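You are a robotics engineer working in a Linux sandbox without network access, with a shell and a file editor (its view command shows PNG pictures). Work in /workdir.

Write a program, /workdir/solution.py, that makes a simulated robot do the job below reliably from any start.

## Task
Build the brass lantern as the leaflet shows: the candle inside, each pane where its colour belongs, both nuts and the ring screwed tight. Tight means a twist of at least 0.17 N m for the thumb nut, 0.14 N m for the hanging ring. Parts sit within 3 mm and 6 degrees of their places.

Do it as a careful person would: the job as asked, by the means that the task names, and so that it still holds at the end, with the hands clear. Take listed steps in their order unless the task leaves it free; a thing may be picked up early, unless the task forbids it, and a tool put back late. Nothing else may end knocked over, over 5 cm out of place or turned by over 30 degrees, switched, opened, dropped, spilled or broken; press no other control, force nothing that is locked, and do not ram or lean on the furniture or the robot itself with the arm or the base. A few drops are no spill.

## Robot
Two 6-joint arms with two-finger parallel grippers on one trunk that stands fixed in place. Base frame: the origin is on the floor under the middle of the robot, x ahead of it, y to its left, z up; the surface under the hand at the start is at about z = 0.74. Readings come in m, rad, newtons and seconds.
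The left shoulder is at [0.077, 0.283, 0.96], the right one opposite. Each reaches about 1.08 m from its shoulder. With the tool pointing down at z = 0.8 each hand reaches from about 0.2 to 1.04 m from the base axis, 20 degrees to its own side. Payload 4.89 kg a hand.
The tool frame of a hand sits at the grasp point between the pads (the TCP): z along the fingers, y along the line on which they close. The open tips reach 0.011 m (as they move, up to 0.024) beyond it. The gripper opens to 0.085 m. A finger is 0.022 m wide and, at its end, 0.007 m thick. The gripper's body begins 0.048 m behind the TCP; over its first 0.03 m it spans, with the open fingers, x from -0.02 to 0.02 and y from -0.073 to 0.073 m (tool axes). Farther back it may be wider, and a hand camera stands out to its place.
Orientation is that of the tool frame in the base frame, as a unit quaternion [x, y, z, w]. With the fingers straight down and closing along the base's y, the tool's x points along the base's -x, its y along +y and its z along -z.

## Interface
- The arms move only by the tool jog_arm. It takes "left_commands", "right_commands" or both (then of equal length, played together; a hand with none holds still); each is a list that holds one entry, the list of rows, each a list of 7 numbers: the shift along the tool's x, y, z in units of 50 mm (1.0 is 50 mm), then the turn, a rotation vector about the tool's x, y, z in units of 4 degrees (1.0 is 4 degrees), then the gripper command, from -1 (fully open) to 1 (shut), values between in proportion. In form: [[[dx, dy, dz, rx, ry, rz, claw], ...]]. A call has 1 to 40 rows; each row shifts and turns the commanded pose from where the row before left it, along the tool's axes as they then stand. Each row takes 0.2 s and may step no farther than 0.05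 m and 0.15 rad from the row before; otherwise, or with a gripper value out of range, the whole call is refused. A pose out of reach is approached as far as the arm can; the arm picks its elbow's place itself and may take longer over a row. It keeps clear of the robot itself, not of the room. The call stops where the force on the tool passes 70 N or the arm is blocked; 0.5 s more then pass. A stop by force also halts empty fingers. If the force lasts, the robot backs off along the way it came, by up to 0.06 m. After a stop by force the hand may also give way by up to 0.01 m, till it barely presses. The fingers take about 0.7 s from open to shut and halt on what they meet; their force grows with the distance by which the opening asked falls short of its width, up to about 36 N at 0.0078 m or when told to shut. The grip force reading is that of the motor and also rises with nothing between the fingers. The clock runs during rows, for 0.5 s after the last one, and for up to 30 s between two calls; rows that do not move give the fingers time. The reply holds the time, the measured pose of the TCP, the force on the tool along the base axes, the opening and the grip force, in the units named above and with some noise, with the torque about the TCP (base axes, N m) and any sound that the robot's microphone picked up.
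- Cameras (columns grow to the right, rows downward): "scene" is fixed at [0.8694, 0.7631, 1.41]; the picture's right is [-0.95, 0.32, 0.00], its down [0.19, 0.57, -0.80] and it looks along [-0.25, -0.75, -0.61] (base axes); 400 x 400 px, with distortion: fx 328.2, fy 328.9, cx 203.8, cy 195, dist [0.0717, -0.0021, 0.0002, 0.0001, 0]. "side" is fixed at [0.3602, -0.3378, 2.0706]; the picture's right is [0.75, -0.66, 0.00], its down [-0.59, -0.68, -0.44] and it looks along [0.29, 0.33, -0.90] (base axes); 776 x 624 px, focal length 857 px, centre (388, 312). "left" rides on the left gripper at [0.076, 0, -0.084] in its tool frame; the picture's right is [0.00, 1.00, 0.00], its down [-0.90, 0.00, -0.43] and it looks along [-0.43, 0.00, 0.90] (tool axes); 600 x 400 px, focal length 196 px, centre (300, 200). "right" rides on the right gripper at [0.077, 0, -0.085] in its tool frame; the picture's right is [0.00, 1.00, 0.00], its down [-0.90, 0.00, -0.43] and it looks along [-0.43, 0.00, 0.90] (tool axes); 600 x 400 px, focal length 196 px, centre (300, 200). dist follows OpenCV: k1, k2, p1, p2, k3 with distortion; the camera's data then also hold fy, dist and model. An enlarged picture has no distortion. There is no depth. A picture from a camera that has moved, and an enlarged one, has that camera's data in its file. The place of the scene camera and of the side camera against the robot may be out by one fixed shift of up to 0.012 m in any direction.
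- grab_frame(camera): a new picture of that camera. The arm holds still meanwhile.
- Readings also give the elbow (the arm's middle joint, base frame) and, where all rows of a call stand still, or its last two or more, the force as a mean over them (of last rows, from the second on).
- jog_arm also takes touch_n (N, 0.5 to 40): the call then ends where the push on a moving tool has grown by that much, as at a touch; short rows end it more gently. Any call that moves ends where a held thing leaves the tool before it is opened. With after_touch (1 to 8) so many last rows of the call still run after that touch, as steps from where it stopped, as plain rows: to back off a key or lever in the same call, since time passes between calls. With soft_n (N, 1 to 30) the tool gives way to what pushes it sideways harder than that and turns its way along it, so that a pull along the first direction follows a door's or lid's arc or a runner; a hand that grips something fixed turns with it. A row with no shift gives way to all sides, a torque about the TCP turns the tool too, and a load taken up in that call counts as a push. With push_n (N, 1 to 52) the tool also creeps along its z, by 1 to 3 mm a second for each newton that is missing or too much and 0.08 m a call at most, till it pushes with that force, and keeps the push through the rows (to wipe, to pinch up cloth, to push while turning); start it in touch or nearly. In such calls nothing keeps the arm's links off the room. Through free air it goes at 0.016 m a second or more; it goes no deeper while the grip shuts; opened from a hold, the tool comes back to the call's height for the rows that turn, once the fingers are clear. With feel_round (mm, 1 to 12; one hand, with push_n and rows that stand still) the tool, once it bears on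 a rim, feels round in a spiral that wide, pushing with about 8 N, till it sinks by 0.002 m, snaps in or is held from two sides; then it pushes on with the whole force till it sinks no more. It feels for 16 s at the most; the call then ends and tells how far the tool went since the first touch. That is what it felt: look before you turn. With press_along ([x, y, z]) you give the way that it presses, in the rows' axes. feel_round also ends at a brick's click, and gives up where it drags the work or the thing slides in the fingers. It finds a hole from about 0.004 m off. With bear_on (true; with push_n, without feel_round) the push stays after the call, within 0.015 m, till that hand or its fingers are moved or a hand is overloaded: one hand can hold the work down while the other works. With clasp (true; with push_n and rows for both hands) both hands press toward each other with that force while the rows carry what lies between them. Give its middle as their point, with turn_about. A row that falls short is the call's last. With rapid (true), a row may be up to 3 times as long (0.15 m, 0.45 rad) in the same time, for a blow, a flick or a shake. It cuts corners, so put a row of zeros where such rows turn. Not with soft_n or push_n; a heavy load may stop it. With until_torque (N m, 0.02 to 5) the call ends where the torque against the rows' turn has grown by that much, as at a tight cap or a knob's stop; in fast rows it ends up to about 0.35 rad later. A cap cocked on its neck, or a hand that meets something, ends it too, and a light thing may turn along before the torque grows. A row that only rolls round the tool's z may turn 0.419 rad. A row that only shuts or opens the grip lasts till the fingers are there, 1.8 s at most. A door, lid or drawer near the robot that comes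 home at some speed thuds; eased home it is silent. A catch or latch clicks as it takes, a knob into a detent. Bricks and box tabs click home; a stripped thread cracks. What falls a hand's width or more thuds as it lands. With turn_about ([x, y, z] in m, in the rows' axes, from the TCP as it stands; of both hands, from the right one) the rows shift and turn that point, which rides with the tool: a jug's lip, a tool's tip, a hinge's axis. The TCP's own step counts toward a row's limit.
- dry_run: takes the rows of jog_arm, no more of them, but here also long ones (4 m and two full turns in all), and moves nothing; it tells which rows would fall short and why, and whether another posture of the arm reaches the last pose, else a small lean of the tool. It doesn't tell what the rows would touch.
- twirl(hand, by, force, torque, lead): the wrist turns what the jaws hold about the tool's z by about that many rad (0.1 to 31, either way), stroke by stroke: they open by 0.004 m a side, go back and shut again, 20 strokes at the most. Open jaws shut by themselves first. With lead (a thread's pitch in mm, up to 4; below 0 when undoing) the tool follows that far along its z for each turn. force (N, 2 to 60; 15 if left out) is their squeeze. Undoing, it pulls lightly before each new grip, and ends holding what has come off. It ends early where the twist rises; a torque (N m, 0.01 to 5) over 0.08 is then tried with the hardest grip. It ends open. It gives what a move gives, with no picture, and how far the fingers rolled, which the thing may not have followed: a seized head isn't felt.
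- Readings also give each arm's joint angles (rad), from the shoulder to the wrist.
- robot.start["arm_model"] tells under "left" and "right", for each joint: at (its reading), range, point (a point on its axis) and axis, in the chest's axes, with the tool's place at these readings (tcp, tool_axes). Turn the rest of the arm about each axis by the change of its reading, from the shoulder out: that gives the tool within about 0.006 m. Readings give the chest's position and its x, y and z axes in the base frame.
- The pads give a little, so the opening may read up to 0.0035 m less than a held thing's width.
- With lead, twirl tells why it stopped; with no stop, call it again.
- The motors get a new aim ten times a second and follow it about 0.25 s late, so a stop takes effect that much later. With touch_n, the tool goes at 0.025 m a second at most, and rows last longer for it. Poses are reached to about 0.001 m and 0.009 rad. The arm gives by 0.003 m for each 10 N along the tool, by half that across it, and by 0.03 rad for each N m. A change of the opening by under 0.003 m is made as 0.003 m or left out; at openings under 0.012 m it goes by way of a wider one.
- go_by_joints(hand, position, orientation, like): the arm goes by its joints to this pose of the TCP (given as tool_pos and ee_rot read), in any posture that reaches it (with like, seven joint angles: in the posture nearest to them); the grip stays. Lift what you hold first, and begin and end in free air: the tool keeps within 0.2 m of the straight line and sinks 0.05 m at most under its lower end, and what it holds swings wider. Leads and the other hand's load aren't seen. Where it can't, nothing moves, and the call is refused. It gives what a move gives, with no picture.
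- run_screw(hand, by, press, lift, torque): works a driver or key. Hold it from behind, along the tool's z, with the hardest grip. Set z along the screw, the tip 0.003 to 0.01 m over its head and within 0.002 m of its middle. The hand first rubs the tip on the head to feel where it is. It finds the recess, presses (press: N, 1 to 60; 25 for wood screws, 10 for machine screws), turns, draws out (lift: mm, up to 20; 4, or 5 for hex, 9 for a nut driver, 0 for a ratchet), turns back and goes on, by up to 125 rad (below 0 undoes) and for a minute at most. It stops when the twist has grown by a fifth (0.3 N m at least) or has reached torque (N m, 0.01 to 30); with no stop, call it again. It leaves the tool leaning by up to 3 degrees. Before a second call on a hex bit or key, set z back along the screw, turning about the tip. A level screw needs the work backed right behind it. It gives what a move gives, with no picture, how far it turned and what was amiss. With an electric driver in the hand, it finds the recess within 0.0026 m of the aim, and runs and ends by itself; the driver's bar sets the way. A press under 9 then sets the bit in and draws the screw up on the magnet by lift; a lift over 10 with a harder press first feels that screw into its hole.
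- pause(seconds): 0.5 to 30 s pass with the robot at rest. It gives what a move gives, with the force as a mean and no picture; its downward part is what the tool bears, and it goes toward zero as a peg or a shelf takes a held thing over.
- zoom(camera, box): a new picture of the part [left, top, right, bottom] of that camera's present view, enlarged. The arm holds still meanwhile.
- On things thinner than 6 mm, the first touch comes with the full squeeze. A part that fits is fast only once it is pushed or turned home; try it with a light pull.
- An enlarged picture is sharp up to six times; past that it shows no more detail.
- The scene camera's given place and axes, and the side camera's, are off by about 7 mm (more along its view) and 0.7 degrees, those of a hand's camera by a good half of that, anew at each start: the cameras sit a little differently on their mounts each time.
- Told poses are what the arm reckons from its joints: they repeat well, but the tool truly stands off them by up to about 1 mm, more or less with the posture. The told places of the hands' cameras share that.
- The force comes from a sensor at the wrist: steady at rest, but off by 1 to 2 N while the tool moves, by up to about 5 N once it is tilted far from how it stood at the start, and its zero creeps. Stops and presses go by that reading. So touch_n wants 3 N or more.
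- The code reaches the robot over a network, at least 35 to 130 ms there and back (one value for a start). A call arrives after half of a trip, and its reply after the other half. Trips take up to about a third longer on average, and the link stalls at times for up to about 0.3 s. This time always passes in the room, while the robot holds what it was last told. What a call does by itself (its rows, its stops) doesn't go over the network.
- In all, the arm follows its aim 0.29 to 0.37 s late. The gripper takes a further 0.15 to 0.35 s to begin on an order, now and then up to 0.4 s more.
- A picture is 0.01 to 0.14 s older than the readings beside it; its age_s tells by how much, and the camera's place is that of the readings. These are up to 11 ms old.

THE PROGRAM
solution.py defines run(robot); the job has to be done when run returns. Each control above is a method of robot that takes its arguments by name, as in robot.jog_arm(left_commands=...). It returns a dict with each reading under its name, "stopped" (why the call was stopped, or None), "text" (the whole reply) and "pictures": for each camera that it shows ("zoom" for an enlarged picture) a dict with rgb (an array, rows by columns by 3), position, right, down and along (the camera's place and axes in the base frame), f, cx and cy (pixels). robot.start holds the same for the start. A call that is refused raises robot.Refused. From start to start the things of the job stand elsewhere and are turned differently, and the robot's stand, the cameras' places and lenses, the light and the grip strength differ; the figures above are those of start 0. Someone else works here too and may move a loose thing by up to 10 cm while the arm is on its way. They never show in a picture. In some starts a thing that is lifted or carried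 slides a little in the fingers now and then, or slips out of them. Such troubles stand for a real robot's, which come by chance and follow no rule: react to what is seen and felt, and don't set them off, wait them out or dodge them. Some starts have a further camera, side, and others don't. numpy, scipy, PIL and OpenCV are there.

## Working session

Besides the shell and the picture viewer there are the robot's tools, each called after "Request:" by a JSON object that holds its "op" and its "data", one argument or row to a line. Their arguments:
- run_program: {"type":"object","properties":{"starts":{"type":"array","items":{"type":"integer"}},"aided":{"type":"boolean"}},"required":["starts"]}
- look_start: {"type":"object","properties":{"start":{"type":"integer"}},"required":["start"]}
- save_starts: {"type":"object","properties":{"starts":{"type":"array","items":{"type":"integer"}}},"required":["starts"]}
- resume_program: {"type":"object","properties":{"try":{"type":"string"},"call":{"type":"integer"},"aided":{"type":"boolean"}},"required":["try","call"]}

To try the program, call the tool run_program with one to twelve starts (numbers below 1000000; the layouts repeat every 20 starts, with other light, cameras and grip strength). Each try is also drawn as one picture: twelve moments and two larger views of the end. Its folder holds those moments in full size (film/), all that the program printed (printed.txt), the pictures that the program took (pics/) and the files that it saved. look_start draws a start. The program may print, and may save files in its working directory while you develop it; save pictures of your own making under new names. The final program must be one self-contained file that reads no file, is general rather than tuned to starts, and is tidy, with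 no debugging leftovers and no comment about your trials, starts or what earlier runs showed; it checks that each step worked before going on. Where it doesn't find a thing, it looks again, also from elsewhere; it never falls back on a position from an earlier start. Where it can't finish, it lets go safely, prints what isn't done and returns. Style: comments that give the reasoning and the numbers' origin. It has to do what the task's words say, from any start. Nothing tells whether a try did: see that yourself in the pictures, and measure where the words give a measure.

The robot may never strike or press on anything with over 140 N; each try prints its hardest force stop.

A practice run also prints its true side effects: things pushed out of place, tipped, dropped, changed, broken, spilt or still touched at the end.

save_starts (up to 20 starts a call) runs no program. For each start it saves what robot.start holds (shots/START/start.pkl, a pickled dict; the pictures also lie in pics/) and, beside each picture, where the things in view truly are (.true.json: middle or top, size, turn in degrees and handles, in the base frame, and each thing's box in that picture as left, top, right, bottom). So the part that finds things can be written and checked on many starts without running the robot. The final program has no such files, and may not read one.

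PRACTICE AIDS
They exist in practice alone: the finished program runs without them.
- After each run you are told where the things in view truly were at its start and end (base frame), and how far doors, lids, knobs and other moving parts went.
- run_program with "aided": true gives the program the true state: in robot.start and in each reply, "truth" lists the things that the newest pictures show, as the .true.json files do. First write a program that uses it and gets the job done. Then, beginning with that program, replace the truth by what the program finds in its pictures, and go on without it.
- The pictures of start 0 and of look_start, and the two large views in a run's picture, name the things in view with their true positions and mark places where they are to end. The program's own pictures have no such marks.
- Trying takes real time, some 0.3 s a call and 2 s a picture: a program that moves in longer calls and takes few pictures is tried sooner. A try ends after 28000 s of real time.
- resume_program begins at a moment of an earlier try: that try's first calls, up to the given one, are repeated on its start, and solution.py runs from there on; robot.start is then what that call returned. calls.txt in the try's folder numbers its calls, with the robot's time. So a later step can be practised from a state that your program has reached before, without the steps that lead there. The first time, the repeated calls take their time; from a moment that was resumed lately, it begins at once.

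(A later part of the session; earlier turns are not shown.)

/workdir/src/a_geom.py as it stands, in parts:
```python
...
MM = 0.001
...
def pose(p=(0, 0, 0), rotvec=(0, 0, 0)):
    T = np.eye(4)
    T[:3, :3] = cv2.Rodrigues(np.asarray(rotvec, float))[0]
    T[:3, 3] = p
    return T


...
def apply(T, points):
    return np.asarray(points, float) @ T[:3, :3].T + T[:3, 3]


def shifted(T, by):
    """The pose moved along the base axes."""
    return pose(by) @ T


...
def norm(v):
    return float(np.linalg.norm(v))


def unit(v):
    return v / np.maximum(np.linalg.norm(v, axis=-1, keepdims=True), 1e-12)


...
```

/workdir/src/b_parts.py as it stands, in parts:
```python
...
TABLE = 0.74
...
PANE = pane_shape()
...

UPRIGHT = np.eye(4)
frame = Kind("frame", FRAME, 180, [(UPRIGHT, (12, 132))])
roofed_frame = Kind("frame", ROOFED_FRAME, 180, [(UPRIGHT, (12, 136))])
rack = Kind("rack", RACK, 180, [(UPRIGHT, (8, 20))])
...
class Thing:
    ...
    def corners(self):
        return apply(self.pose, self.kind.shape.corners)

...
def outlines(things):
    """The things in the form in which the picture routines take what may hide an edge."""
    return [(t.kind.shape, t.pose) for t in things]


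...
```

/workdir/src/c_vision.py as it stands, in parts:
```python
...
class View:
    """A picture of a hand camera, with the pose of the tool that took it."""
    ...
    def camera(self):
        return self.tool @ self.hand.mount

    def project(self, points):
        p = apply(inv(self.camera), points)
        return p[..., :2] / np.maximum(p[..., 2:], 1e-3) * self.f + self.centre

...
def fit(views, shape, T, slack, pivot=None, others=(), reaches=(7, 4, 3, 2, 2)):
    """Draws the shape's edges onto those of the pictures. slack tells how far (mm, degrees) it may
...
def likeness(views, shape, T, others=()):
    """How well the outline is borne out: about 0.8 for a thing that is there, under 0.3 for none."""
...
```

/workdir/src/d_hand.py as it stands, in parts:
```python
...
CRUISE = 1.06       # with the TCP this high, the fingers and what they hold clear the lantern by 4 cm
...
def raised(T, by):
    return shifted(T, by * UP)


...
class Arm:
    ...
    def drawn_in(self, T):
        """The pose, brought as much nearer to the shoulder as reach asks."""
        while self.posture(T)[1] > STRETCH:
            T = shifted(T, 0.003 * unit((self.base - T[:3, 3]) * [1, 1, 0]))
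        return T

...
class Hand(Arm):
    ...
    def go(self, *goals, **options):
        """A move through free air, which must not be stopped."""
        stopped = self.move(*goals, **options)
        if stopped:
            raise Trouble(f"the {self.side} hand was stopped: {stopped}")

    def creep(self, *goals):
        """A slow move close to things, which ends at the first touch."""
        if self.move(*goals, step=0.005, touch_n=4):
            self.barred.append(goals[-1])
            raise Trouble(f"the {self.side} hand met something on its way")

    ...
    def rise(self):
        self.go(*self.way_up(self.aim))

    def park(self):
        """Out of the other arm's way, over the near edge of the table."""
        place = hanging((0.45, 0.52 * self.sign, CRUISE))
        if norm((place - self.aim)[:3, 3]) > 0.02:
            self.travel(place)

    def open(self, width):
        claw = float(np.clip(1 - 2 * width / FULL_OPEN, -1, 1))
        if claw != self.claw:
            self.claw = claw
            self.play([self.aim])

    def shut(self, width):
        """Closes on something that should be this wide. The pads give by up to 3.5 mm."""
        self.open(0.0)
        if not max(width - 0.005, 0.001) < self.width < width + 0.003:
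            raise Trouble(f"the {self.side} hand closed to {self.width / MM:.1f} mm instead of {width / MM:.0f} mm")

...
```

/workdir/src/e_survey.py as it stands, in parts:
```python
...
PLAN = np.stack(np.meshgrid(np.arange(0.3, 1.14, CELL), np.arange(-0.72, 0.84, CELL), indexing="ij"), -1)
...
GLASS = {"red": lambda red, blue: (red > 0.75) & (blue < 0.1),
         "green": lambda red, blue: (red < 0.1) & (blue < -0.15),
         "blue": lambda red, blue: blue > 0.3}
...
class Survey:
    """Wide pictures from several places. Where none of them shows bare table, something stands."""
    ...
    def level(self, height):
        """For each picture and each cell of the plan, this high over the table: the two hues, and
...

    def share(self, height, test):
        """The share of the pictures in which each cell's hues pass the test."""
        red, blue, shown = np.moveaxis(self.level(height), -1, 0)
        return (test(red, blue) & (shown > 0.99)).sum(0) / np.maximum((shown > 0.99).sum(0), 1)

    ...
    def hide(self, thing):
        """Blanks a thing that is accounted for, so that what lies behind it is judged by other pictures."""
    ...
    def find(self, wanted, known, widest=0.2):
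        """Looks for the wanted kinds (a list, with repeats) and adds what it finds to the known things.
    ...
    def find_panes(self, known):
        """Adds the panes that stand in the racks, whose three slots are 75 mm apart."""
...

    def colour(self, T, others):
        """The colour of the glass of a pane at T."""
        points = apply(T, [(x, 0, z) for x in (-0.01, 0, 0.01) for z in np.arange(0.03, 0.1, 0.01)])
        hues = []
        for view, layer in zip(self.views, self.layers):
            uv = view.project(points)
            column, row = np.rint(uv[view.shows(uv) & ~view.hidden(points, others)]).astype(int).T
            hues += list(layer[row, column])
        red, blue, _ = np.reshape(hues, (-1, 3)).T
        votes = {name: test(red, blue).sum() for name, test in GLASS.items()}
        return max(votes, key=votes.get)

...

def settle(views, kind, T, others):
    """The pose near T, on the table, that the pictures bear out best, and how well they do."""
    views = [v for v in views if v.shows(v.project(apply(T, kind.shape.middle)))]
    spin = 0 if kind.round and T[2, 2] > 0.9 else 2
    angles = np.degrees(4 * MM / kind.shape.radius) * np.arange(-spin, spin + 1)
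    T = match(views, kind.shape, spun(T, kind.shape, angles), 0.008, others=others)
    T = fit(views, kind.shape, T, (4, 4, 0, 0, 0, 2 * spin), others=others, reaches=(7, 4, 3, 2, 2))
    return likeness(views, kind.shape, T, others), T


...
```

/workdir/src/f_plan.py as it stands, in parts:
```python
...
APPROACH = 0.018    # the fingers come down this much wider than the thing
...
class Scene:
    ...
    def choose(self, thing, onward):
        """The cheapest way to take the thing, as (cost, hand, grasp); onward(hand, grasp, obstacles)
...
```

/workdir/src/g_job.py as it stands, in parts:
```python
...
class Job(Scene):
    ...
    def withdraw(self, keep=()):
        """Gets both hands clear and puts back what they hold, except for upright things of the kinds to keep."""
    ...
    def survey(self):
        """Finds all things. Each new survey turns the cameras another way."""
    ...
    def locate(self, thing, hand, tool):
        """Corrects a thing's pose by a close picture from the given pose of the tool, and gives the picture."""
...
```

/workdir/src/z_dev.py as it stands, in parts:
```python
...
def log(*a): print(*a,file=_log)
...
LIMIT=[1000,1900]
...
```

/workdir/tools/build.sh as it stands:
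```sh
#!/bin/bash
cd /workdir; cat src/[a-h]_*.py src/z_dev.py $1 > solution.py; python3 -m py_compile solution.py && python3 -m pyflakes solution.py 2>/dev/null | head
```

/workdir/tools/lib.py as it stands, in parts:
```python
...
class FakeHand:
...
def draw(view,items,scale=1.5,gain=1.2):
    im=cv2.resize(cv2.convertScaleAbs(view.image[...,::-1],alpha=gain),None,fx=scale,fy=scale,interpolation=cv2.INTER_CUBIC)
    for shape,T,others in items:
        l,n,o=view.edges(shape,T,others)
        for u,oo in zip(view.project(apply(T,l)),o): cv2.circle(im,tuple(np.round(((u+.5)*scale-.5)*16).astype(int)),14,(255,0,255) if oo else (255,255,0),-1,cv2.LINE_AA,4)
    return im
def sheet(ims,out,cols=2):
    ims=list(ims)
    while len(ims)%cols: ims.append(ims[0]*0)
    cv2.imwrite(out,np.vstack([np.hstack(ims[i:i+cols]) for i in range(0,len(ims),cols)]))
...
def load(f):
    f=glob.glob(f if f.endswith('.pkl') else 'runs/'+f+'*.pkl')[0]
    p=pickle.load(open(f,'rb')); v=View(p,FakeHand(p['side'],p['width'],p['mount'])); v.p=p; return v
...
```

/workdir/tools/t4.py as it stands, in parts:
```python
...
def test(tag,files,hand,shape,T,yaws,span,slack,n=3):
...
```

```bash
cd /workdir && cat tools/lib.py; ls runs/015_start112 | head -100 | tr '\n' ' '
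```

```text
import os,pickle,glob,json,time
os.environ['OMP_NUM_THREADS']='1'; os.environ['OPENBLAS_NUM_THREADS']='1'
for _f in sorted(glob.glob('/workdir/src/[a-h]_*.py')): exec(compile(open(_f).read(),_f,'exec'))
np.set_printoptions(precision=2,suppress=True,linewidth=200)
class FakeHand:
    def __init__(s,side,width=.085,mount=None): s.side=side; s.width=width; s.mount=told_mount(side) if mount is None else mount
def loadview(f,hand):
    p=pickle.load(open(f,'rb')); hand.width=p.get('width',.085); return View(p,hand)
def draw(view,items,scale=1.5,gain=1.2):
    im=cv2.resize(cv2.convertScaleAbs(view.image[...,::-1],alpha=gain),None,fx=scale,fy=scale,interpolation=cv2.INTER_CUBIC)
    for shape,T,others in items:
        l,n,o=view.edges(shape,T,others)
        for u,oo in zip(view.project(apply(T,l)),o): cv2.circle(im,tuple(np.round(((u+.5)*scale-.5)*16).astype(int)),14,(255,0,255) if oo else (255,255,0),-1,cv2.LINE_AA,4)
    return im
def sheet(ims,out,cols=2):
    ims=list(ims)
    while len(ims)%cols: ims.append(ims[0]*0)
    cv2.imwrite(out,np.vstack([np.hstack(ims[i:i+cols]) for i in range(0,len(ims),cols)]))
def show(T): return f'{T[:3,3]*1000} {np.degrees(rotvec(T))}'
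def load(f):
    f=glob.glob(f if f.endswith('.pkl') else 'runs/'+f+'*.pkl')[0]
    p=pickle.load(open(f,'rb')); v=View(p,FakeHand(p['side'],p['width'],p['mount'])); v.p=p; return v
def crop(v,point,half=40,scale=8,items=()):
    u=np.rint(v.project(np.array(point))).astype(int); im=draw(v,items,scale,1.3)
    im=cv2.copyMakeBorder(im,*[half*scale]*4,cv2.BORDER_CONSTANT)
    return im[u[1]*scale:(u[1]+2*half)*scale,u[0]*scale:(u[0]+2*half)*scale]
def rundir(s): return sorted(glob.glob(f'/workdir/runs/01[01]_start{s}'))[0]
def load_all(s):
    hands={k:FakeHand(k) for k in('left','right')}; out={'survey':[],'cal':[]}; truth={}
    for f in sorted(glob.glob(rundir(s)+'/*.pkl')):
        p=pickle.load(open(f,'rb')); v=View(p,hands[p['side']]); v.p=p; out[f.split('_')[-1][:-4]].append(v)
        for t in p['truth']: truth[(t['name'],tuple(t['centre']))]=t
    return hands,out['survey'],out['cal'],list(truth.values())
exec(open('/workdir/src/z_dev.py').read().split('def truth_things')[1].join(['def truth_things','']))
def TRACE(*a): pass
001_survey.jpg 001_survey.pkl 002_survey.jpg 002_survey.pkl 003_survey.jpg 003_survey.pkl 004_survey.jpg 004_survey.pkl 005_survey.jpg 005_survey.pkl 006_survey.jpg 006_survey.pkl 007_survey.jpg 007_survey.pkl 008_survey.jpg 008_survey.pkl 009_locate_candle.jpg 009_locate_candle.pkl 010_own_frame.jpg 010_own_frame.pkl 011_side_frame.jpg 011_side_frame.pkl 012_held_candle.jpg 013_held_candle.jpg 013_held_candle.pkl 014_side_frame.jpg 014_side_frame.pkl 015_seen_candle.jpg 015_seen_candle.pkl 016_locate_pane.jpg 016_locate_pane.pkl 017_own_frame.jpg 017_own_frame.pkl 018_side_frame.jpg 018_side_frame.pkl 019_held_pane.jpg 020_held_pane.jpg 020_held_pane.pkl 021_own_frame.jpg 021_own_frame.pkl 022_side_frame.jpg 022_side_frame.pkl 023_held_pane.jpg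 024_held_pane.jpg 024_held_pane.pkl 025_side_frame.jpg 025_side_frame.pkl 026_seen_pane.jpg 026_seen_pane.pkl 027_locate_pane.jpg 027_locate_pane.pkl 028_own_frame.jpg 028_own_frame.pkl 029_side_frame.jpg 029_side_frame.pkl 030_held_pane.jpg 031_held_pane.jpg 031_held_pane.pkl 032_own_frame.jpg 032_own_frame.pkl 033_side_frame.jpg 033_side_frame.pkl 034_held_pane.jpg 035_held_pane.jpg 035_held_pane.pkl 036_side_frame.jpg 036_side_frame.pkl 037_seen_pane.jpg 037_seen_pane.pkl 038_locate_pane.jpg 038_locate_pane.pkl 039_survey.jpg 039_survey.pkl 040_survey.jpg 040_survey.pkl 041_survey.jpg 041_survey.pkl 042_survey.jpg 042_survey.pkl 043_survey.jpg 043_survey.pkl 044_survey.jpg 044_survey.pkl 045_survey.jpg 045_survey.pkl 046_survey.jpg 046_survey.pkl 047_locate_pane.jpg 047_locate_pane.pkl 048_own_frame.jpg 048_own_frame.pkl 049_side_frame.jpg 049_side_frame.pkl 050_held_pane.jpg 051_held_pane.jpg 051_held_pane.pkl 052_own_frame.jpg 052_own_frame.pkl 053_side_frame.jpg 053_side_frame.pkl 
```

```bash
cd /workdir && cat > src/y_exp.py <<'E'


LIMIT[:]=[400,800]
def drop_all(self, kinds, rng, aside):
    for thing in [t for k in kinds for t in self.loose if t.kind is k]:
        try:
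            _, hand, G = self.choose(thing, lambda *a: 0)
            if not hand: log('NOHAND', thing); continue
            hand.open(thing.width + APPROACH)
            self.locate(thing, hand, raised(thing.pose @ G, 0.055))
            hand.creep(raised(thing.pose @ G, 0.025), thing.pose @ G)
            hand.shut(thing.width)
            h=rng.uniform(0.05, CRUISE-hand.aim[2,3]); d=np.zeros(3)
            if aside and thing.kind is pane:
                h=CRUISE-hand.aim[2,3]; d=unit((self.lantern.middle-thing.middle)*[1,1,0])*rng.uniform(0.01,0.09)
            hand.go(raised(hand.aim,0.025),step=0.01,rest=0)
            top=hand.drawn_in(raised(hand.aim,h-0.025))
            hand.go(top, hand.drawn_in(shifted(top,d)),rest=0)
            log('DROP',thing,thing.middle*1000,round(h*1000),d*1000)
            hand.open(thing.width+0.006)
            hand.rise()
        except Trouble as e:
            log('TROUBLE',e); hand.open(0.06); hand.rise()
    for hand in self.hands: hand.park()
def build(self):
    seed=int(abs(self.hands[0].pose[0,3])*1e4); rng=np.random.default_rng(seed)
    self.withdraw(); self.survey()
    drop_all(self,(pane,nut,candle,roof),rng,seed%2)
    self.surveys=0
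    self.survey()
Job.build=build
E
tools/build.sh src/y_exp.py
```

```text
(no output)
```

Request:
{"op": "run_program", "data": {
  "starts": [41,42,45,46],
  "aided": true
}}

```text
start 41: the program ran to its end; ended at 280 s after 149 calls; force stops 0; side effects: lantern candle was dropped, not set down; lantern roof was dropped, not set down; lantern nut1 was dropped, not set down; picture: runs/016_start41/film.png
truly, at the start (base frame, m): lantern frame middle [0.689, 0.058, 0.814], turned 4.0 degrees; green pane middle [0.754, 0.342, 0.802], turned -69.0 degrees; red pane middle [0.781, 0.272, 0.802], turned -69.0 degrees; blue pane middle [0.808, 0.202, 0.802], turned -69.0 degrees; red pane middle [0.783, -0.107, 0.802], turned -73.0 degrees; blue pane middle [0.805, -0.178, 0.802], turned -73.0 degrees; green pane middle [0.827, -0.25, 0.802], turned -73.0 degrees; pillar candle middle [0.538, 0.215, 0.776], turned 173.0 degrees; lantern roof middle [0.632, -0.198, 0.781], turned 179.0 degrees; thumb nut middle [0.609, 0.207, 0.755], turned 0.0 degrees; thumb nut middle [0.655, 0.407, 0.755], turned -156.0 degrees; hanging ring middle [0.639, -0.097, 0.748], turned 99.0 degrees; pane rack middle [0.805, -0.178, 0.753], turned -73.0 degrees; pane rack middle [0.781, 0.272, 0.753], turned -69.0 degrees
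truly, at the end (base frame, m): lantern frame middle [0.689, 0.058, 0.814], turned 4.0 degrees; green pane middle [0.666, 0.241, 0.749], turned -36.0 degrees; red pane middle [0.706, 0.21, 0.755], turned -78.0 degrees; blue pane middle [0.738, 0.179, 0.756], turned -63.0 degrees; red pane middle [0.775, 0.001, 0.752], turned -46.0 degrees; blue pane middle [0.786, -0.036, 0.759], turned 32.0 degrees; green pane middle [0.749, -0.181, 0.76], turned -73.0 degrees; pillar candle middle [0.537, 0.214, 0.776], turned 177.0 degrees; lantern roof middle [0.62, -0.214, 0.781], turned 167.0 degrees; thumb nut middle [0.608, 0.206, 0.755], turned -4.0 degrees; thumb nut middle [0.652, 0.455, 0.755], turned 134.0 degrees; hanging ring middle [0.639, -0.097, 0.748], turned 99.0 degrees
The lantern is built.

start 42: the program ran to its end; ended at 269 s after 150 calls; force stops 0; side effects: lantern candle was dropped, not set down; lantern roof was dropped, not set down; lantern nut1 was dropped, not set down; lantern nut0 was dropped, not set down; picture: runs/016_start42/film.png
truly, at the start (base frame, m): lantern frame middle [0.542, 0.104, 0.814], turned 158.0 degrees; green pane middle [0.607, 0.419, 0.802], turned -55.0 degrees; red pane middle [0.65, 0.357, 0.802], turned -55.0 degrees; blue pane middle [0.693, 0.296, 0.802], turned -55.0 degrees; red pane middle [0.731, -0.029, 0.802], turned -95.0 degrees; blue pane middle [0.724, -0.103, 0.802], turned -95.0 degrees; green pane middle [0.718, -0.178, 0.802], turned -95.0 degrees; pillar candle middle [0.748, 0.199, 0.776], turned 179.0 degrees; lantern roof middle [0.634, -0.367, 0.781], turned -98.0 degrees; thumb nut middle [0.76, 0.143, 0.755], turned -74.0 degrees; thumb nut middle [0.446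, 0.378, 0.755], turned -94.0 degrees; hanging ring middle [0.631, -0.117, 0.748], turned -76.0 degrees; pane rack middle [0.65, 0.357, 0.753], turned -55.0 degrees; pane rack middle [0.724, -0.103, 0.753], turned -95.0 degrees
truly, at the end (base frame, m): lantern frame middle [0.542, 0.104, 0.814], turned 158.0 degrees; green pane middle [0.602, 0.394, 0.82], turned -55.0 degrees; red pane middle [0.585, 0.285, 0.742], turned -55.0 degrees; blue pane middle [0.642, 0.254, 0.757], turned -55.0 degrees; red pane middle [0.682, 0.082, 0.764], turned 82.0 degrees; blue pane middle [0.652, -0.087, 0.763], turned -85.0 degrees; green pane middle [0.626, -0.16, 0.742], turned -109.0 degrees; pillar candle middle [0.747, 0.199, 0.776], turned 179.0 degrees; lantern roof middle [0.634, -0.366, 0.781], turned -98.0 degrees; thumb nut middle [0.673, 0.406, 0.752], turned -42.0 degrees; thumb nut middle [0.447, 0.377, 0.755], turned -97.0 degrees; hanging ring middle [0.633, -0.115, 0.749], turned -77.0 degrees; pane rack middle [0.65, 0.357, 0.753], turned -55.0 degrees
The lantern is built.

start 45: the program ran to its end; ended at 289 s after 148 calls; force stops 0; side effects: lantern candle on the floor; lantern candle was dropped, not set down; lantern roof was dropped, not set down; lantern nut1 was dropped, not set down; lantern nut0 was dropped, not set down; picture: runs/016_start45/film.png
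truly, at the start (base frame, m): lantern frame middle [0.721, -0.056, 0.814], turned -70.0 degrees; green pane middle [0.728, 0.287, 0.802], turned -110.0 degrees; red pane middle [0.702, 0.216, 0.802], turned -110.0 degrees; blue pane middle [0.676, 0.146, 0.802], turned -110.0 degrees; red pane middle [0.761, -0.215, 0.802], turned -94.0 degrees; blue pane middle [0.756, -0.289, 0.802], turned -94.0 degrees; green pane middle [0.751, -0.364, 0.802], turned -94.0 degrees; pillar candle middle [0.541, -0.092, 0.776], turned -68.0 degrees; lantern roof middle [0.612, -0.311, 0.781], turned -82.0 degrees; thumb nut middle [0.859, 0.226, 0.755], turned 161.0 degrees; thumb nut middle [0.538, -0.036, 0.755], turned 111.0 degrees; hanging ring middle [0.777, -0.462, 0.748], turned 62.0 degrees; pane rack middle [0.702, 0.216, 0.753], turned -110.0 degrees; pane rack middle [0.756, -0.289, 0.753], turned -94.0 degrees
truly, at the end (base frame, m): lantern frame middle [0.721, -0.056, 0.814], turned -70.0 degrees; green pane middle [0.786, 0.139, 0.742], turned -138.0 degrees; red pane middle [0.648, 0.085, 0.758], turned -71.0 degrees; blue pane middle [0.662, 0.018, 0.764], turned 159.0 degrees; red pane middle [0.762, -0.215, 0.802], turned -93.0 degrees; blue pane middle [0.757, -0.229, 0.82], turned -93.0 degrees; green pane middle [0.853, -0.275, 0.742], turned -97.0 degrees; pillar candle middle [0.357, -0.03, 0.017], turned 93.0 degrees; lantern roof middle [0.614, -0.32, 0.781], turned -75.0 degrees; thumb nut middle [0.879, 0.127, 0.755], turned 23.0 degrees; thumb nut middle [0.54, -0.035, 0.755], turned 109.0 degrees; hanging ring middle [0.777, -0.462, 0.748], turned 62.0 degrees
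The lantern is built.

start 46: the program ran to its end; ended at 268 s after 146 calls; force stops 0; side effects: lantern roof was dropped, not set down; lantern candle was dropped, not set down; lantern nut1 was dropped, not set down; picture: runs/016_start46/film.png
truly, at the start (base frame, m): lantern frame middle [0.641, -0.008, 0.814], turned 99.0 degrees; green pane middle [0.63, 0.294, 0.802], turned -68.0 degrees; red pane middle [0.658, 0.225, 0.802], turned -68.0 degrees; blue pane middle [0.687, 0.155, 0.802], turned -68.0 degrees; red pane middle [0.73, -0.192, 0.802], turned -95.0 degrees; blue pane middle [0.723, -0.267, 0.802], turned -95.0 degrees; green pane middle [0.716, -0.341, 0.802], turned -95.0 degrees; pillar candle middle [0.481, 0.182, 0.776], turned 6.0 degrees; lantern roof middle [0.56, -0.354, 0.781], turned 95.0 degrees; thumb nut middle [0.598, 0.418, 0.755], turned 159.0 degrees; thumb nut middle [0.5, 0.028, 0.755], turned -107.0 degrees; hanging ring middle [0.524, -0.142, 0.748], turned -99.0 degrees; pane rack middle [0.658, 0.225, 0.753], turned -68.0 degrees; pane rack middle [0.723, -0.267, 0.753], turned -95.0 degrees
truly, at the end (base frame, m): lantern frame middle [0.641, -0.008, 0.814], turned 99.0 degrees; green pane middle [0.63, 0.294, 0.802], turned -68.0 degrees; red pane middle [0.658, 0.224, 0.802], turned -68.0 degrees; blue pane middle [0.688, 0.156, 0.802], turned -68.0 degrees; red pane middle [0.731, -0.193, 0.802], turned -96.0 degrees; blue pane middle [0.723, -0.266, 0.802], turned -96.0 degrees; green pane middle [0.716, -0.342, 0.802], turned -95.0 degrees; pillar candle middle [0.481, 0.183, 0.776], turned 12.0 degrees; lantern roof middle [0.56, -0.354, 0.781], turned 95.0 degrees; thumb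 nut middle [0.611, 0.486, 0.755], turned 169.0 degrees; thumb nut middle [0.499, 0.028, 0.755], turned -112.0 degrees; hanging ring middle [0.524, -0.142, 0.748], turned -99.0 degrees
The lantern is built.
```

```bash
cd /workdir; grep -h "DROP\|TROUBLE\|NOHAND\|FOUND" runs/016_start4*/log.txt | cut -c1-330; ls runs/016_start41 | tr '\n' ' '; cat tools/m.py
```

```text
FOUND frame [689.17  59.36]; roof [ 630.88 -198.12]; rack [ 804.14 -178.49]; rack [781.26 272.27]; green pane [ 826.09 -250.21]; blue pane [ 804.14 -178.49]; red pane [ 782.2  -106.77]; blue pane [808.23 202.29]; red pane [781.26 272.27]; green pane [754.28 342.26]; nut [655.21 407.69]; nut [607.61 208.14]; candle [537.45 215.75
DROP green pane [ 827.09 -250.79  802.  ] 204 [-36.08  81.14   0.  ]
DROP blue pane [ 803.63 -177.84  802.  ] 204 [-21.34  44.22   0.  ]
DROP red pane [ 782.55 -107.52  802.  ] 204 [-19.04  34.03   0.  ]
DROP blue pane [807.55 202.74 802.  ] 204 [-12.13 -14.69   0.  ]
DROP red pane [781.02 272.78 802.  ] 204 [-12.08 -28.08   0.  ]
DROP green pane [754.75 343.   802.  ] 204 [-11.89 -51.43   0.  ]
DROP nut [654.66 408.3  755.  ] 283 [0. 0. 0.]
DROP nut [608.58 207.84 755.  ] 58 [0. 0. 0.]
DROP candle [537.96 215.54 774.8 ] 184 [0. 0. 0.]
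DROP roof [ 630.65 -198.84  781.  ] 127 [0. 0. 0.]
FOUND frame [689.36  58.17]; roof [ 619.7  -214.14]; rack [ 804.33 -178.34]; rack [780.8  272.82]; nut [651.92 457.19]; candle [536.37 215.58]; ring LYING [637.63 -95.27]; nut [607.32 207.9 ]; green pane LYING [ 755.6  -183.56]
FOUND frame [541.03 103.52]; roof [ 634.17 -366.66]; rack [649.12 357.04]; rack [ 724.37 -103.13]; blue pane [692.33 295.74]; red pane [649.12 357.04]; green pane [605.91 418.34]; green pane [ 717.93 -177.86]; blue pane [ 724.37 -103.13]; red pane [730.8  -28.41]; nut [445.28 376.65]; nut [758.08 143.06]; candle [747.57 199.07];
DROP blue pane [693.29 295.37 802.  ] 204 [-7.04 -8.87  0.  ]
DROP red pane [650.16 356.89 802.  ] 204 [-16.19 -37.58   0.  ]
DROP green pane [607.24 418.03 802.  ] 204 [ -5.43 -25.78   0.  ]
DROP green pane [ 717.62 -177.19  802.  ] 204 [-18.62  29.61   0.  ]
DROP blue pane [ 724.57 -100.84  802.  ] 204 [-8.11  9.03  0.  ]
DROP red pane [731.12 -27.97 802.  ] 204 [-58.19  40.25   0.  ]
DROP nut [446.39 377.69 755.  ] 129 [0. 0. 0.]
DROP nut [759.87 141.88 755.  ] 203 [0. 0. 0.]
DROP candle [747.75 198.8  774.8 ] 214 [0. 0. 0.]
DROP roof [ 634.12 -366.19  781.  ] 195 [0. 0. 0.]
FOUND frame [540.86 103.08]; roof [ 634.23 -366.32]; rack [649.18 357.31]; rack [ 724.53 -103.03]; green pane [606.05 418.66]; nut [445.05 376.8 ]; candle [747.25 199.34]; nut [675.5  403.82]; green pane LYING [ 625.92 -160.91]; red pane LYING [583.27 285.15]; green pane LYING [385.54  42.23]; red pane LYING [386.57 186.97]; red
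FOUND frame [720.26 -55.88]; roof [ 611.54 -310.29]; rack [701.21 216.56]; rack [ 755.37 -288.57]; blue pane [675.37 146.15]; red pane [701.21 216.56]; green pane [727.04 286.98]; green pane [ 750.1  -363.38]; blue pane [ 755.37 -288.57]; red pane [ 760.64 -213.75]; candle [540.87 -90.61]; nut [859.4  226.63]; nut [538.71 -34.8 
DROP blue pane [673.69 143.15 802.  ] 204 [ 12.39 -52.94   0.  ]
DROP red pane [701.06 215.87 802.  ] 204 [  5.44 -77.05   0.  ]
DROP green pane [727.2  287.12 802.  ] 204 [ -1.8  -88.98   0.  ]
DROP green pane [ 750.62 -363.42  802.  ] 204 [-5.23 52.95  0.  ]
DROP blue pane [ 752.41 -287.67  802.  ] 204 [-8.51 61.38  0.  ]
TROUBLE the right hand closed to 7.7 mm instead of 4 mm
DROP nut [859.06 225.74 755.  ] 234 [0. 0. 0.]
DROP nut [538.27 -34.19 755.  ] 239 [0. 0. 0.]
DROP candle [540.9  -90.86 774.8 ] 151 [0. 0. 0.]
DROP roof [ 611.33 -310.33  781.  ] 156 [0. 0. 0.]
FOUND frame [720.58 -55.2 ]; roof [ 613.45 -318.8 ]; rack [701.16 216.47]; rack [ 756.12 -288.83]; red pane [ 761.71 -214.04]; green pane LYING [ 851.94 -274.67]; green pane LYING [786.38 139.79]; nut [539.42 -33.72]; ring LYING [ 775.53 -460.88]; nut [879.3  130.08]; candle LYING [635.68  80.6 ]
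FOUND frame [641.63  -7.12]; roof [ 560.93 -353.39]; rack [658.86 225.16]; rack [ 724.13 -265.8 ]; blue pane [687.2  155.72]; red pane [658.86 225.16]; green pane [630.52 294.6 ]; green pane [ 716.86 -340.45]; blue pane [ 724.13 -265.8 ]; red pane [ 731.4  -191.16]; nut [596.87 417.93]; nut [503.18  27.72]; candle [481.22 181.7 
DROP blue pane [687.33 155.28 802.  ] 178 [0. 0. 0.]
DROP red pane [658.72 224.6  802.  ] 112 [0. 0. 0.]
DROP green pane [630.83 294.31 802.  ] 80 [0. 0. 0.]
DROP green pane [ 717.09 -340.77  802.  ] 139 [0. 0. 0.]
DROP blue pane [ 724.2  -265.95  802.  ] 135 [0. 0. 0.]
DROP red pane [ 730.06 -197.53  802.  ] 193 [0. 0. 0.]
TROUBLE the nut is not where it was
DROP nut [500.96  28.06 755.  ] 157 [0. 0. 0.]
DROP candle [481.22 182.62 774.8 ] 209 [0. 0. 0.]
DROP roof [ 561.01 -353.78  781.  ] 177 [0. 0. 0.]
FOUND frame [642.93  -7.58]; roof [ 560.92 -353.61]; rack [658.8  224.97]; rack [ 723.99 -265.63]; blue pane [687.2  155.56]; red pane [658.8  224.97]; green pane [630.4  294.39]; green pane [ 716.29 -340.23]; blue pane [ 723.99 -265.63]; red pane [ 731.69 -191.02]; nut [609.47 485.55]; nut [502.77  28.28]; candle [480.47 182.22
001_survey.jpg 001_survey.pkl 002_survey.jpg 002_survey.pkl 003_survey.jpg 003_survey.pkl 004_survey.jpg 004_survey.pkl 005_survey.jpg 005_survey.pkl 006_survey.jpg 006_survey.pkl 007_survey.jpg 007_survey.pkl 008_survey.jpg 008_survey.pkl 009_locate_pane.jpg 009_locate_pane.pkl 010_locate_pane.jpg 010_locate_pane.pkl 011_locate_pane.jpg 011_locate_pane.pkl 012_locate_pane.jpg 012_locate_pane.pkl 013_locate_pane.jpg 013_locate_pane.pkl 014_locate_pane.jpg 014_locate_pane.pkl 015_locate_nut.jpg 015_locate_nut.pkl 016_locate_nut.jpg 016_locate_nut.pkl 017_locate_candle.jpg 017_locate_candle.pkl 018_locate_roof.jpg 018_locate_roof.pkl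 019_survey.jpg 019_survey.pkl 020_survey.jpg 020_survey.pkl 021_survey.jpg 021_survey.pkl 022_survey.jpg 022_survey.pkl 023_survey.jpg 023_survey.pkl 024_survey.jpg 024_survey.pkl 025_survey.jpg 025_survey.pkl 026_survey.jpg 026_survey.pkl calls.txt film film.png log.txt pics printed.txt solution.py import sys,cv2,numpy as np
# usage: m.py out cols scale files...
out,cols,sc=sys.argv[1],int(sys.argv[2]),float(sys.argv[3])
ims=[]
for f in sys.argv[4:]:
    im=cv2.imread(f)
    if im is None: print('missing',f); continue
    if ims: 
        h,w=ims[0].shape[:2]; k=min(h/im.shape[0],w/im.shape[1]); im=cv2.resize(im,None,fx=k,fy=k,interpolation=cv2.INTER_AREA if k<1 else cv2.INTER_CUBIC); o=np.zeros((h,w,3),np.uint8); im=im[:h,:w]; o[:im.shape[0],:im.shape[1]]=im; im=o
    else: im=cv2.resize(im,None,fx=sc,fy=sc,interpolation=cv2.INTER_AREA if sc<1 else cv2.INTER_CUBIC)
    cv2.putText(im,f.split('/')[-1][:-4],(4,14),0,0.5,(0,255,255),1)
    ims.append(im)
while len(ims)%cols: ims.append(np.zeros_like(ims[0]))
cv2.imwrite(out,np.vstack([np.hstack(ims[i:i+cols]) for i in range(0,len(ims),cols)]))
```

```bash
cd /workdir && for s in 41 42 45; do ls runs/016_start$s/*survey.jpg | tail -8 | tr '\n' ' '; echo; done; f() { ls runs/016_start$1/*survey.jpg | tail -8 | sed -n "$2"; }; python3 tools/m.py /tmp/a.png 2 1 $(f 41 '3p;7p') $(f 42 '4p;8p') $(f 45 '3p;7p')
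```

```text
runs/016_start41/019_survey.jpg runs/016_start41/020_survey.jpg runs/016_start41/021_survey.jpg runs/016_start41/022_survey.jpg runs/016_start41/023_survey.jpg runs/016_start41/024_survey.jpg runs/016_start41/025_survey.jpg runs/016_start41/026_survey.jpg 
runs/016_start42/019_survey.jpg runs/016_start42/020_survey.jpg runs/016_start42/021_survey.jpg runs/016_start42/022_survey.jpg runs/016_start42/023_survey.jpg runs/016_start42/024_survey.jpg runs/016_start42/025_survey.jpg runs/016_start42/026_survey.jpg 
runs/016_start45/019_survey.jpg runs/016_start45/020_survey.jpg runs/016_start45/021_survey.jpg runs/016_start45/022_survey.jpg runs/016_start45/023_survey.jpg runs/016_start45/024_survey.jpg runs/016_start45/025_survey.jpg runs/016_start45/026_survey.jpg 
```

View /tmp/a.png

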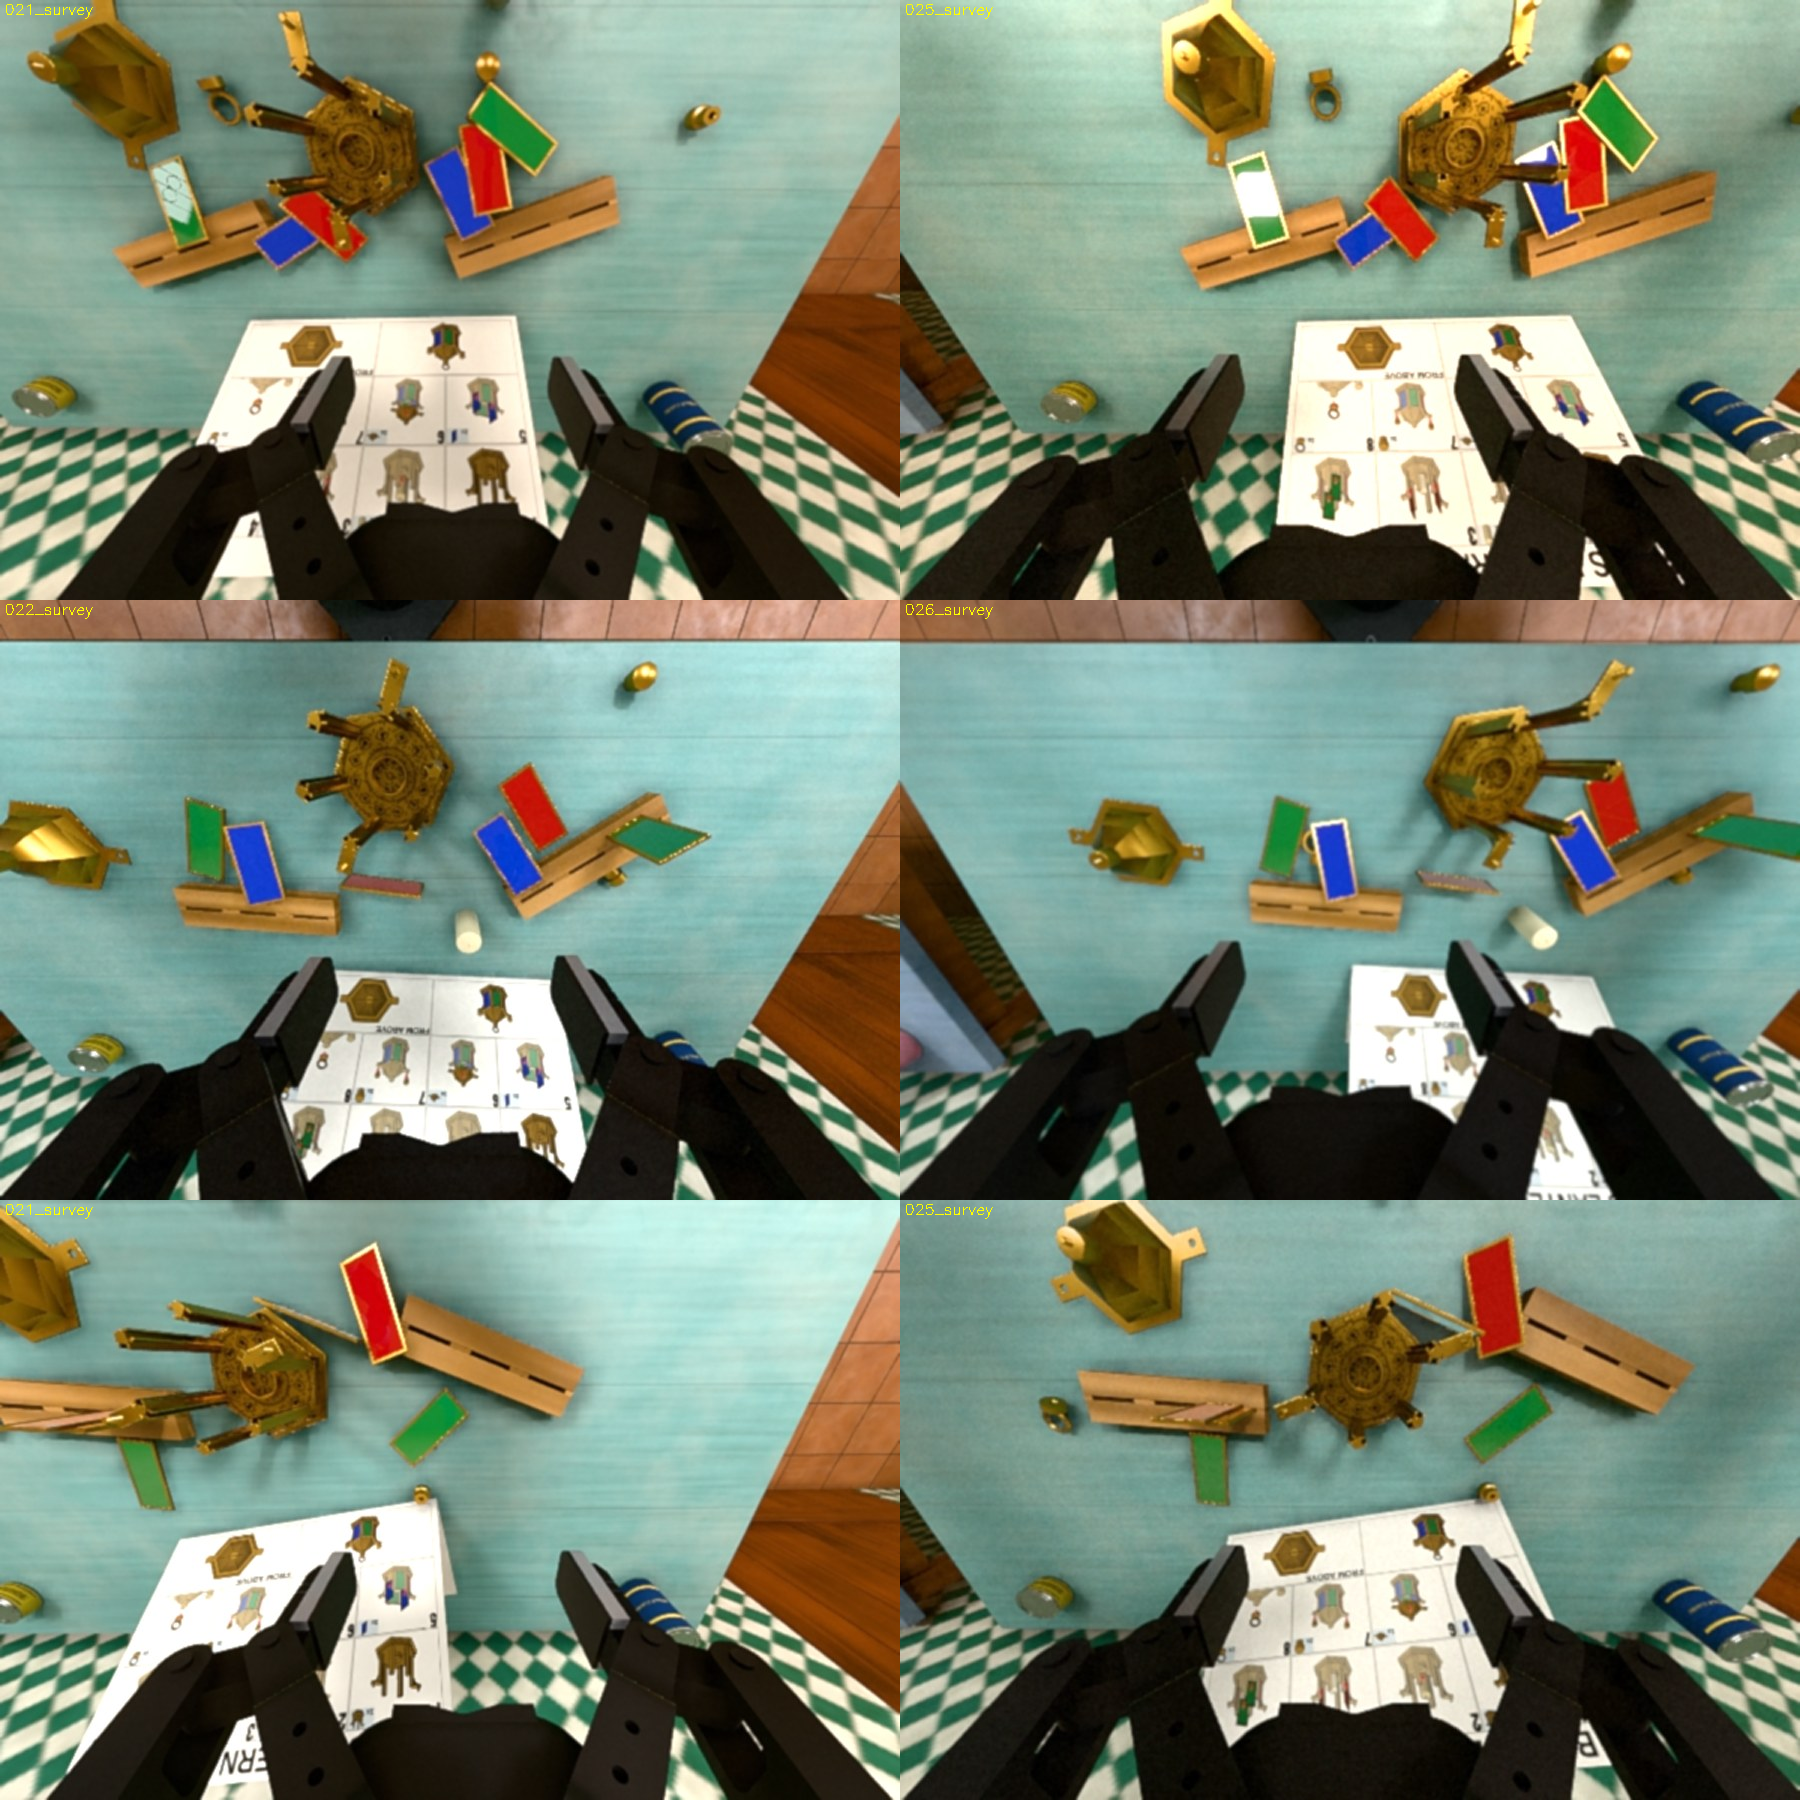

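```bash
cd /workdir && python3 - <<'E'
p='src/e_survey.py'; s=open(p).read()
new='''    def find_fallen(self, colour, others):
        """The pose of a pane that has fallen and may rest any way round, or None. It is looked for at
        the three places where the pictures agree most on its colour."""
        heights = np.arange(0.002, 0.16, 0.012)
        votes = np.array([cv2.blur(self.share(h, GLASS[colour], 3), (7, 7)) for h in heights]) * (self.inland > 0.015)
        masks = [(2 * GLASS[colour](*np.moveaxis(layer[..., :2], -1, 0)) - 1) * layer[..., 2] for layer in self.layers]
        for _ in range(3):
            level, *cell = np.unravel_index(votes.argmax(), votes.shape)
            spot = PLAN[tuple(cell)]
            T = cover(self.views, masks, (*spot, TABLE + heights[level]))
            T = fit(self.views, PANE, T, (2, 2, 2, 4, 4, 4), others=others, reaches=(3, 2, 2, 2))
            TRACE('fallen', colour, round(votes.max(), 2), spot, heights[level], round(float(likeness(self.views, PANE, T, others)), 2), self.colour(T, others))
            if likeness(self.views, PANE, T, others) > 0.45 and self.colour(T, others) == colour:
                return T if T[2, 2] > 0 else T @ END_OVER_END
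            votes[:, np.linalg.norm(PLAN - spot, axis=2) < 0.04] = 0
        return None

    def colour(self, T, others):'''
s=s.replace("    def colour(self, T, others):",new)
s=s.replace('''    def share(self, height, test):
        """The share of the pictures in which each cell's hues pass the test."""
        red, blue, shown = np.moveaxis(self.level(height), -1, 0)
        return (test(red, blue) & (shown > 0.99)).sum(0) / np.maximum((shown > 0.99).sum(0), 1)''','''    def share(self, height, test, least=1):
        """The share of the pictures, counted as at least so many, in which each cell's hues pass the test."""
        red, blue, shown = np.moveaxis(self.level(height), -1, 0)
        return (test(red, blue) & (shown > 0.99)).sum(0) / np.maximum((shown > 0.99).sum(0), least)''')
s=s.replace('''def settle(views, kind, T, others):''','''def cover(views, masks, middle, count=2000):
    """The pose of a pane near this middle whose glass covers the most of the masks, which are 1 on its
    colour and -1 elsewhere. Of many poses, the best twentieth is kept and varied, each time by less."""
    rng = np.random.default_rng(0)
    glass = np.array([(x, 0, z) for x in np.linspace(-18, 18, 5) for z in np.linspace(-47, 47, 9)]) * MM
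    places, turns = np.tile(middle, (count, 1)), Rotation.from_quat(rng.normal(size=(count, 4)))
    for spread in 0.75 ** np.arange(12):
        places = places + rng.normal(0, 0.012 * spread, (count, 3))
        turns = Rotation.from_rotvec(rng.normal(0, 0.25 * spread, (count, 3))) * turns
        points, score = places[:, None] + glass @ turns.as_matrix().transpose(0, 2, 1), 0
        for view, mask in zip(views, masks):
            uv = view.project(points).astype("f4")
            facing = np.abs((turns.apply((0, 1, 0)) * unit(places - view.camera[:3, 3])).sum(1))
            score = score + facing * cv2.remap(mask.astype("f4"), uv[..., 0], uv[..., 1], cv2.INTER_LINEAR).sum(1)
        best = np.argsort(-score)[:count // 20].repeat(20)
        places, turns = places[best], turns[best]
    return pose(places[0], turns[0].as_rotvec()) @ pose(-PANE.middle)


def settle(views, kind, T, others):''')
open(p,'w').write(s)
p='src/b_parts.py'; s=open(p).read()
s=s.replace('''UPRIGHT = np.eye(4)
''','''UPRIGHT = np.eye(4)
END_OVER_END = pose(2 * PANE.middle, (np.pi, 0, 0))     # a pane's two ends are alike
''')
open(p,'w').write(s)
E
cat > /tmp/f.py <<'E'
exec(open('/workdir/tools/lib.py').read())
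import sys
def TRACE(tag,*a):
    if tag=='fallen': print('   ',*a)
def views_of(run,idx):
    fs=sorted(glob.glob(f'/workdir/runs/{run}/*survey.pkl'))[idx*8:idx*8+8]; hands={}; out=[]
    for f in fs:
        p=pickle.load(open(f,'rb')); h=hands.setdefault(p['side'],FakeHand(p['side'],p['width'],p['mount'])); v=View(p,h); v.p=p; out.append(v)
    return out
ims=[]
for run,idx,cols,shown in [('016_start41',1,'rrggbb',(2,6)),('016_start42',1,'rrggbb',(3,7)),('016_start45',1,'rrggbb',(2,6)),('015_start112',1,'ggbb',(1,2)),('015_start112',3,'gbb',(1,2))]:
    views=views_of(run,idx); print(run)
    known=[]; s=Survey(views); s.find([frame],known); s.find([roof],known); s.find([rack,rack],known); s.find_panes(known)
    print([str(t) for t in known])
    want=[dict(r='red',g='green',b='blue')[c] for c in cols]
    for t in known:
        if t.colour in want: want.remove(t.colour)
    s2=Survey(views)
    for t in known:
        if t.kind is pane: s2.hide(t)
    for c in want:
        t0=time.time(); T=s2.find_fallen(c,outlines(known))
        if T is not None:
            known.append(Thing(pane,T,c)); s2.hide(known[-1])
            tr=[t for v in views for t in (v.p['truth'] or []) if t['name']==c+' pane']
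            e=min([(np.array(t['centre'])-known[-1].middle)*1000 for t in tr],key=norm) if tr else None
            print(c,known[-1].middle*1000,'up',T[2,:3],'lowest',round((known[-1].corners[:,2].min()-TABLE)*1000,1),'err',e,round(time.time()-t0,1),'s')
        else: print(c,'NOT FOUND')
    for k in shown: ims.append(draw(views[k],[(PANE,t.pose,outlines([u for u in known if u is not t])) for t in known if t.kind is pane],1.5)[:400])
sheet(ims,'/tmp/a.png')
E
export OMP_NUM_THREADS=1; python3 /tmp/f.py
```

```text
016_start41
['frame', 'roof', 'rack', 'rack']
    red 1.0 [0.91 0.69] 0.122 0.16 red
    red 1.0 [0.86 0.65] 0.122 0.14 red
    red 0.95 [ 0.76 -0.02] 0.014 0.77 red
red [773.3    0.28 751.46] up [-0.3  -0.95  0.06] lowest -1.0 err [1.7  0.72 0.54] 1.5 s
    red 1.0 [0.89 0.68] 0.062 0.24 red
    red 0.99 [0.87 0.65] 0.134 0.12 red
    red 0.92 [0.71 0.2 ] 0.014 0.57 red
red [705.95 211.58 757.34] up [-0.02 -0.96  0.26] lowest 0.8 err [ 0.05 -1.58 -2.34] 1.4 s
    green 1.0 [0.67 0.25] 0.014 0.81 green
green [664.78 242.77 748.65] up [0.31 0.95 0.02] lowest -2.0 err [ 1.22 -1.77  0.35] 0.7 s
    green 0.82 [ 0.78 -0.18] 0.026000000000000002 0.81 green
green [ 748.68 -181.49  760.64] up [-0.03 -0.94  0.33] lowest 0.2 err [ 0.32  0.49 -0.64] 0.7 s
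    blue 0.98 [ 0.79 -0.05] 0.038000000000000006 0.58 blue
blue [783.28 -34.19 761.76] up [ 0.02 -0.97  0.25] lowest 5.9 err [ 2.72 -1.81 -2.76] 0.7 s
    blue 0.97 [0.77 0.19] 0.026000000000000002 0.74 blue
blue [736.86 179.48 757.66] up [0.02 0.96 0.26] lowest 1.2 err [ 1.14 -0.48 -1.66] 0.7 s
016_start42
['frame', 'roof', 'rack', 'rack', 'green pane']
    red 1.0 [0.9  0.73] 0.08600000000000001 0.28 red
    red 1.0 [0.94 0.74] 0.05 0.19 red
    red 1.0 [0.61 0.31] 0.002 0.88 red
red [584.2  284.07 744.74] up [-0.01  1.    0.02] lowest 1.1 err [ 0.8   0.93 -2.74] 1.6 s
    red 1.0 [0.9  0.73] 0.08600000000000001 0.28 red
    red 1.0 [0.94 0.74] 0.05 0.19 red
    red 0.98 [0.86 0.71] 0.08600000000000001 -0.07 red
red NOT FOUND
    green 1.0 [ 0.63 -0.17] 0.002 0.85 green
green [ 626.04 -160.32  743.36] up [0. 1. 0.] lowest 1.2 err [-0.04  0.32 -1.36] 0.7 s
    blue 1.0 [0.62 0.24] 0.026000000000000002 0.89 blue
blue [640.86 253.24 759.86] up [-0.01  0.95  0.31] lowest 1.2 err [ 1.14  0.76 -2.86] 0.7 s
    blue 1.0 [ 0.68 -0.08] 0.026000000000000002 0.82 blue
blue [651.15 -87.5  764.19] up [-0.34  0.9   0.28] lowest -0.8 err [ 0.85  0.5  -1.19] 0.7 s
016_start45
['frame', 'roof', 'rack', 'rack', 'red pane']
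    red 0.92 [0.68 0.1 ] 0.026000000000000002 0.8 red
red [647.3   85.41 760.62] up [-0.32 -0.93  0.2 ] lowest 0.5 err [ 0.7  -0.41 -2.62] 0.7 s
    green 1.0 [0.8  0.12] 0.002 0.88 green
green [786.44 139.69 743.14] up [-0.02 -1.    0.  ] lowest 0.4 err [-0.44 -0.69 -1.14] 0.7 s
    green 1.0 [ 0.82 -0.28] 0.002 0.86 green
green [ 851.32 -274.17  743.07] up [-0.  1.  0.] lowest 0.9 err [ 1.68 -0.83 -1.07] 0.7 s
    blue 0.63 [1.07 0.49] 0.002 0.25 blue
    blue 0.54 [1.11 0.51] 0.014 0.39 blue
    blue 0.54 [0.65 0.06] 0.062 0.19 red
blue NOT FOUND
    blue 0.63 [1.07 0.49] 0.002 0.25 blue
    blue 0.54 [1.11 0.51] 0.014 0.39 blue
    blue 0.54 [0.65 0.06] 0.062 0.19 red
blue NOT FOUND
015_start112
['frame', 'roof', 'rack', 'rack', 'green pane', 'blue pane', 'blue pane']
    green 0.78 [0.83 0.38] 0.002 0.53 green
green [812.47 394.62 804.88] up [ 0.03 -0.26  0.96] lowest 11.6 err None 0.6 s
015_start112
['frame', 'roof', 'rack', 'rack', 'blue pane', 'blue pane']
    green 0.79 [0.81 0.4 ] 0.07400000000000001 0.77 green
green [806.26 397.06 811.85] up [-0.02  0.24  0.97] lowest 18.4 err None 0.6 s
```

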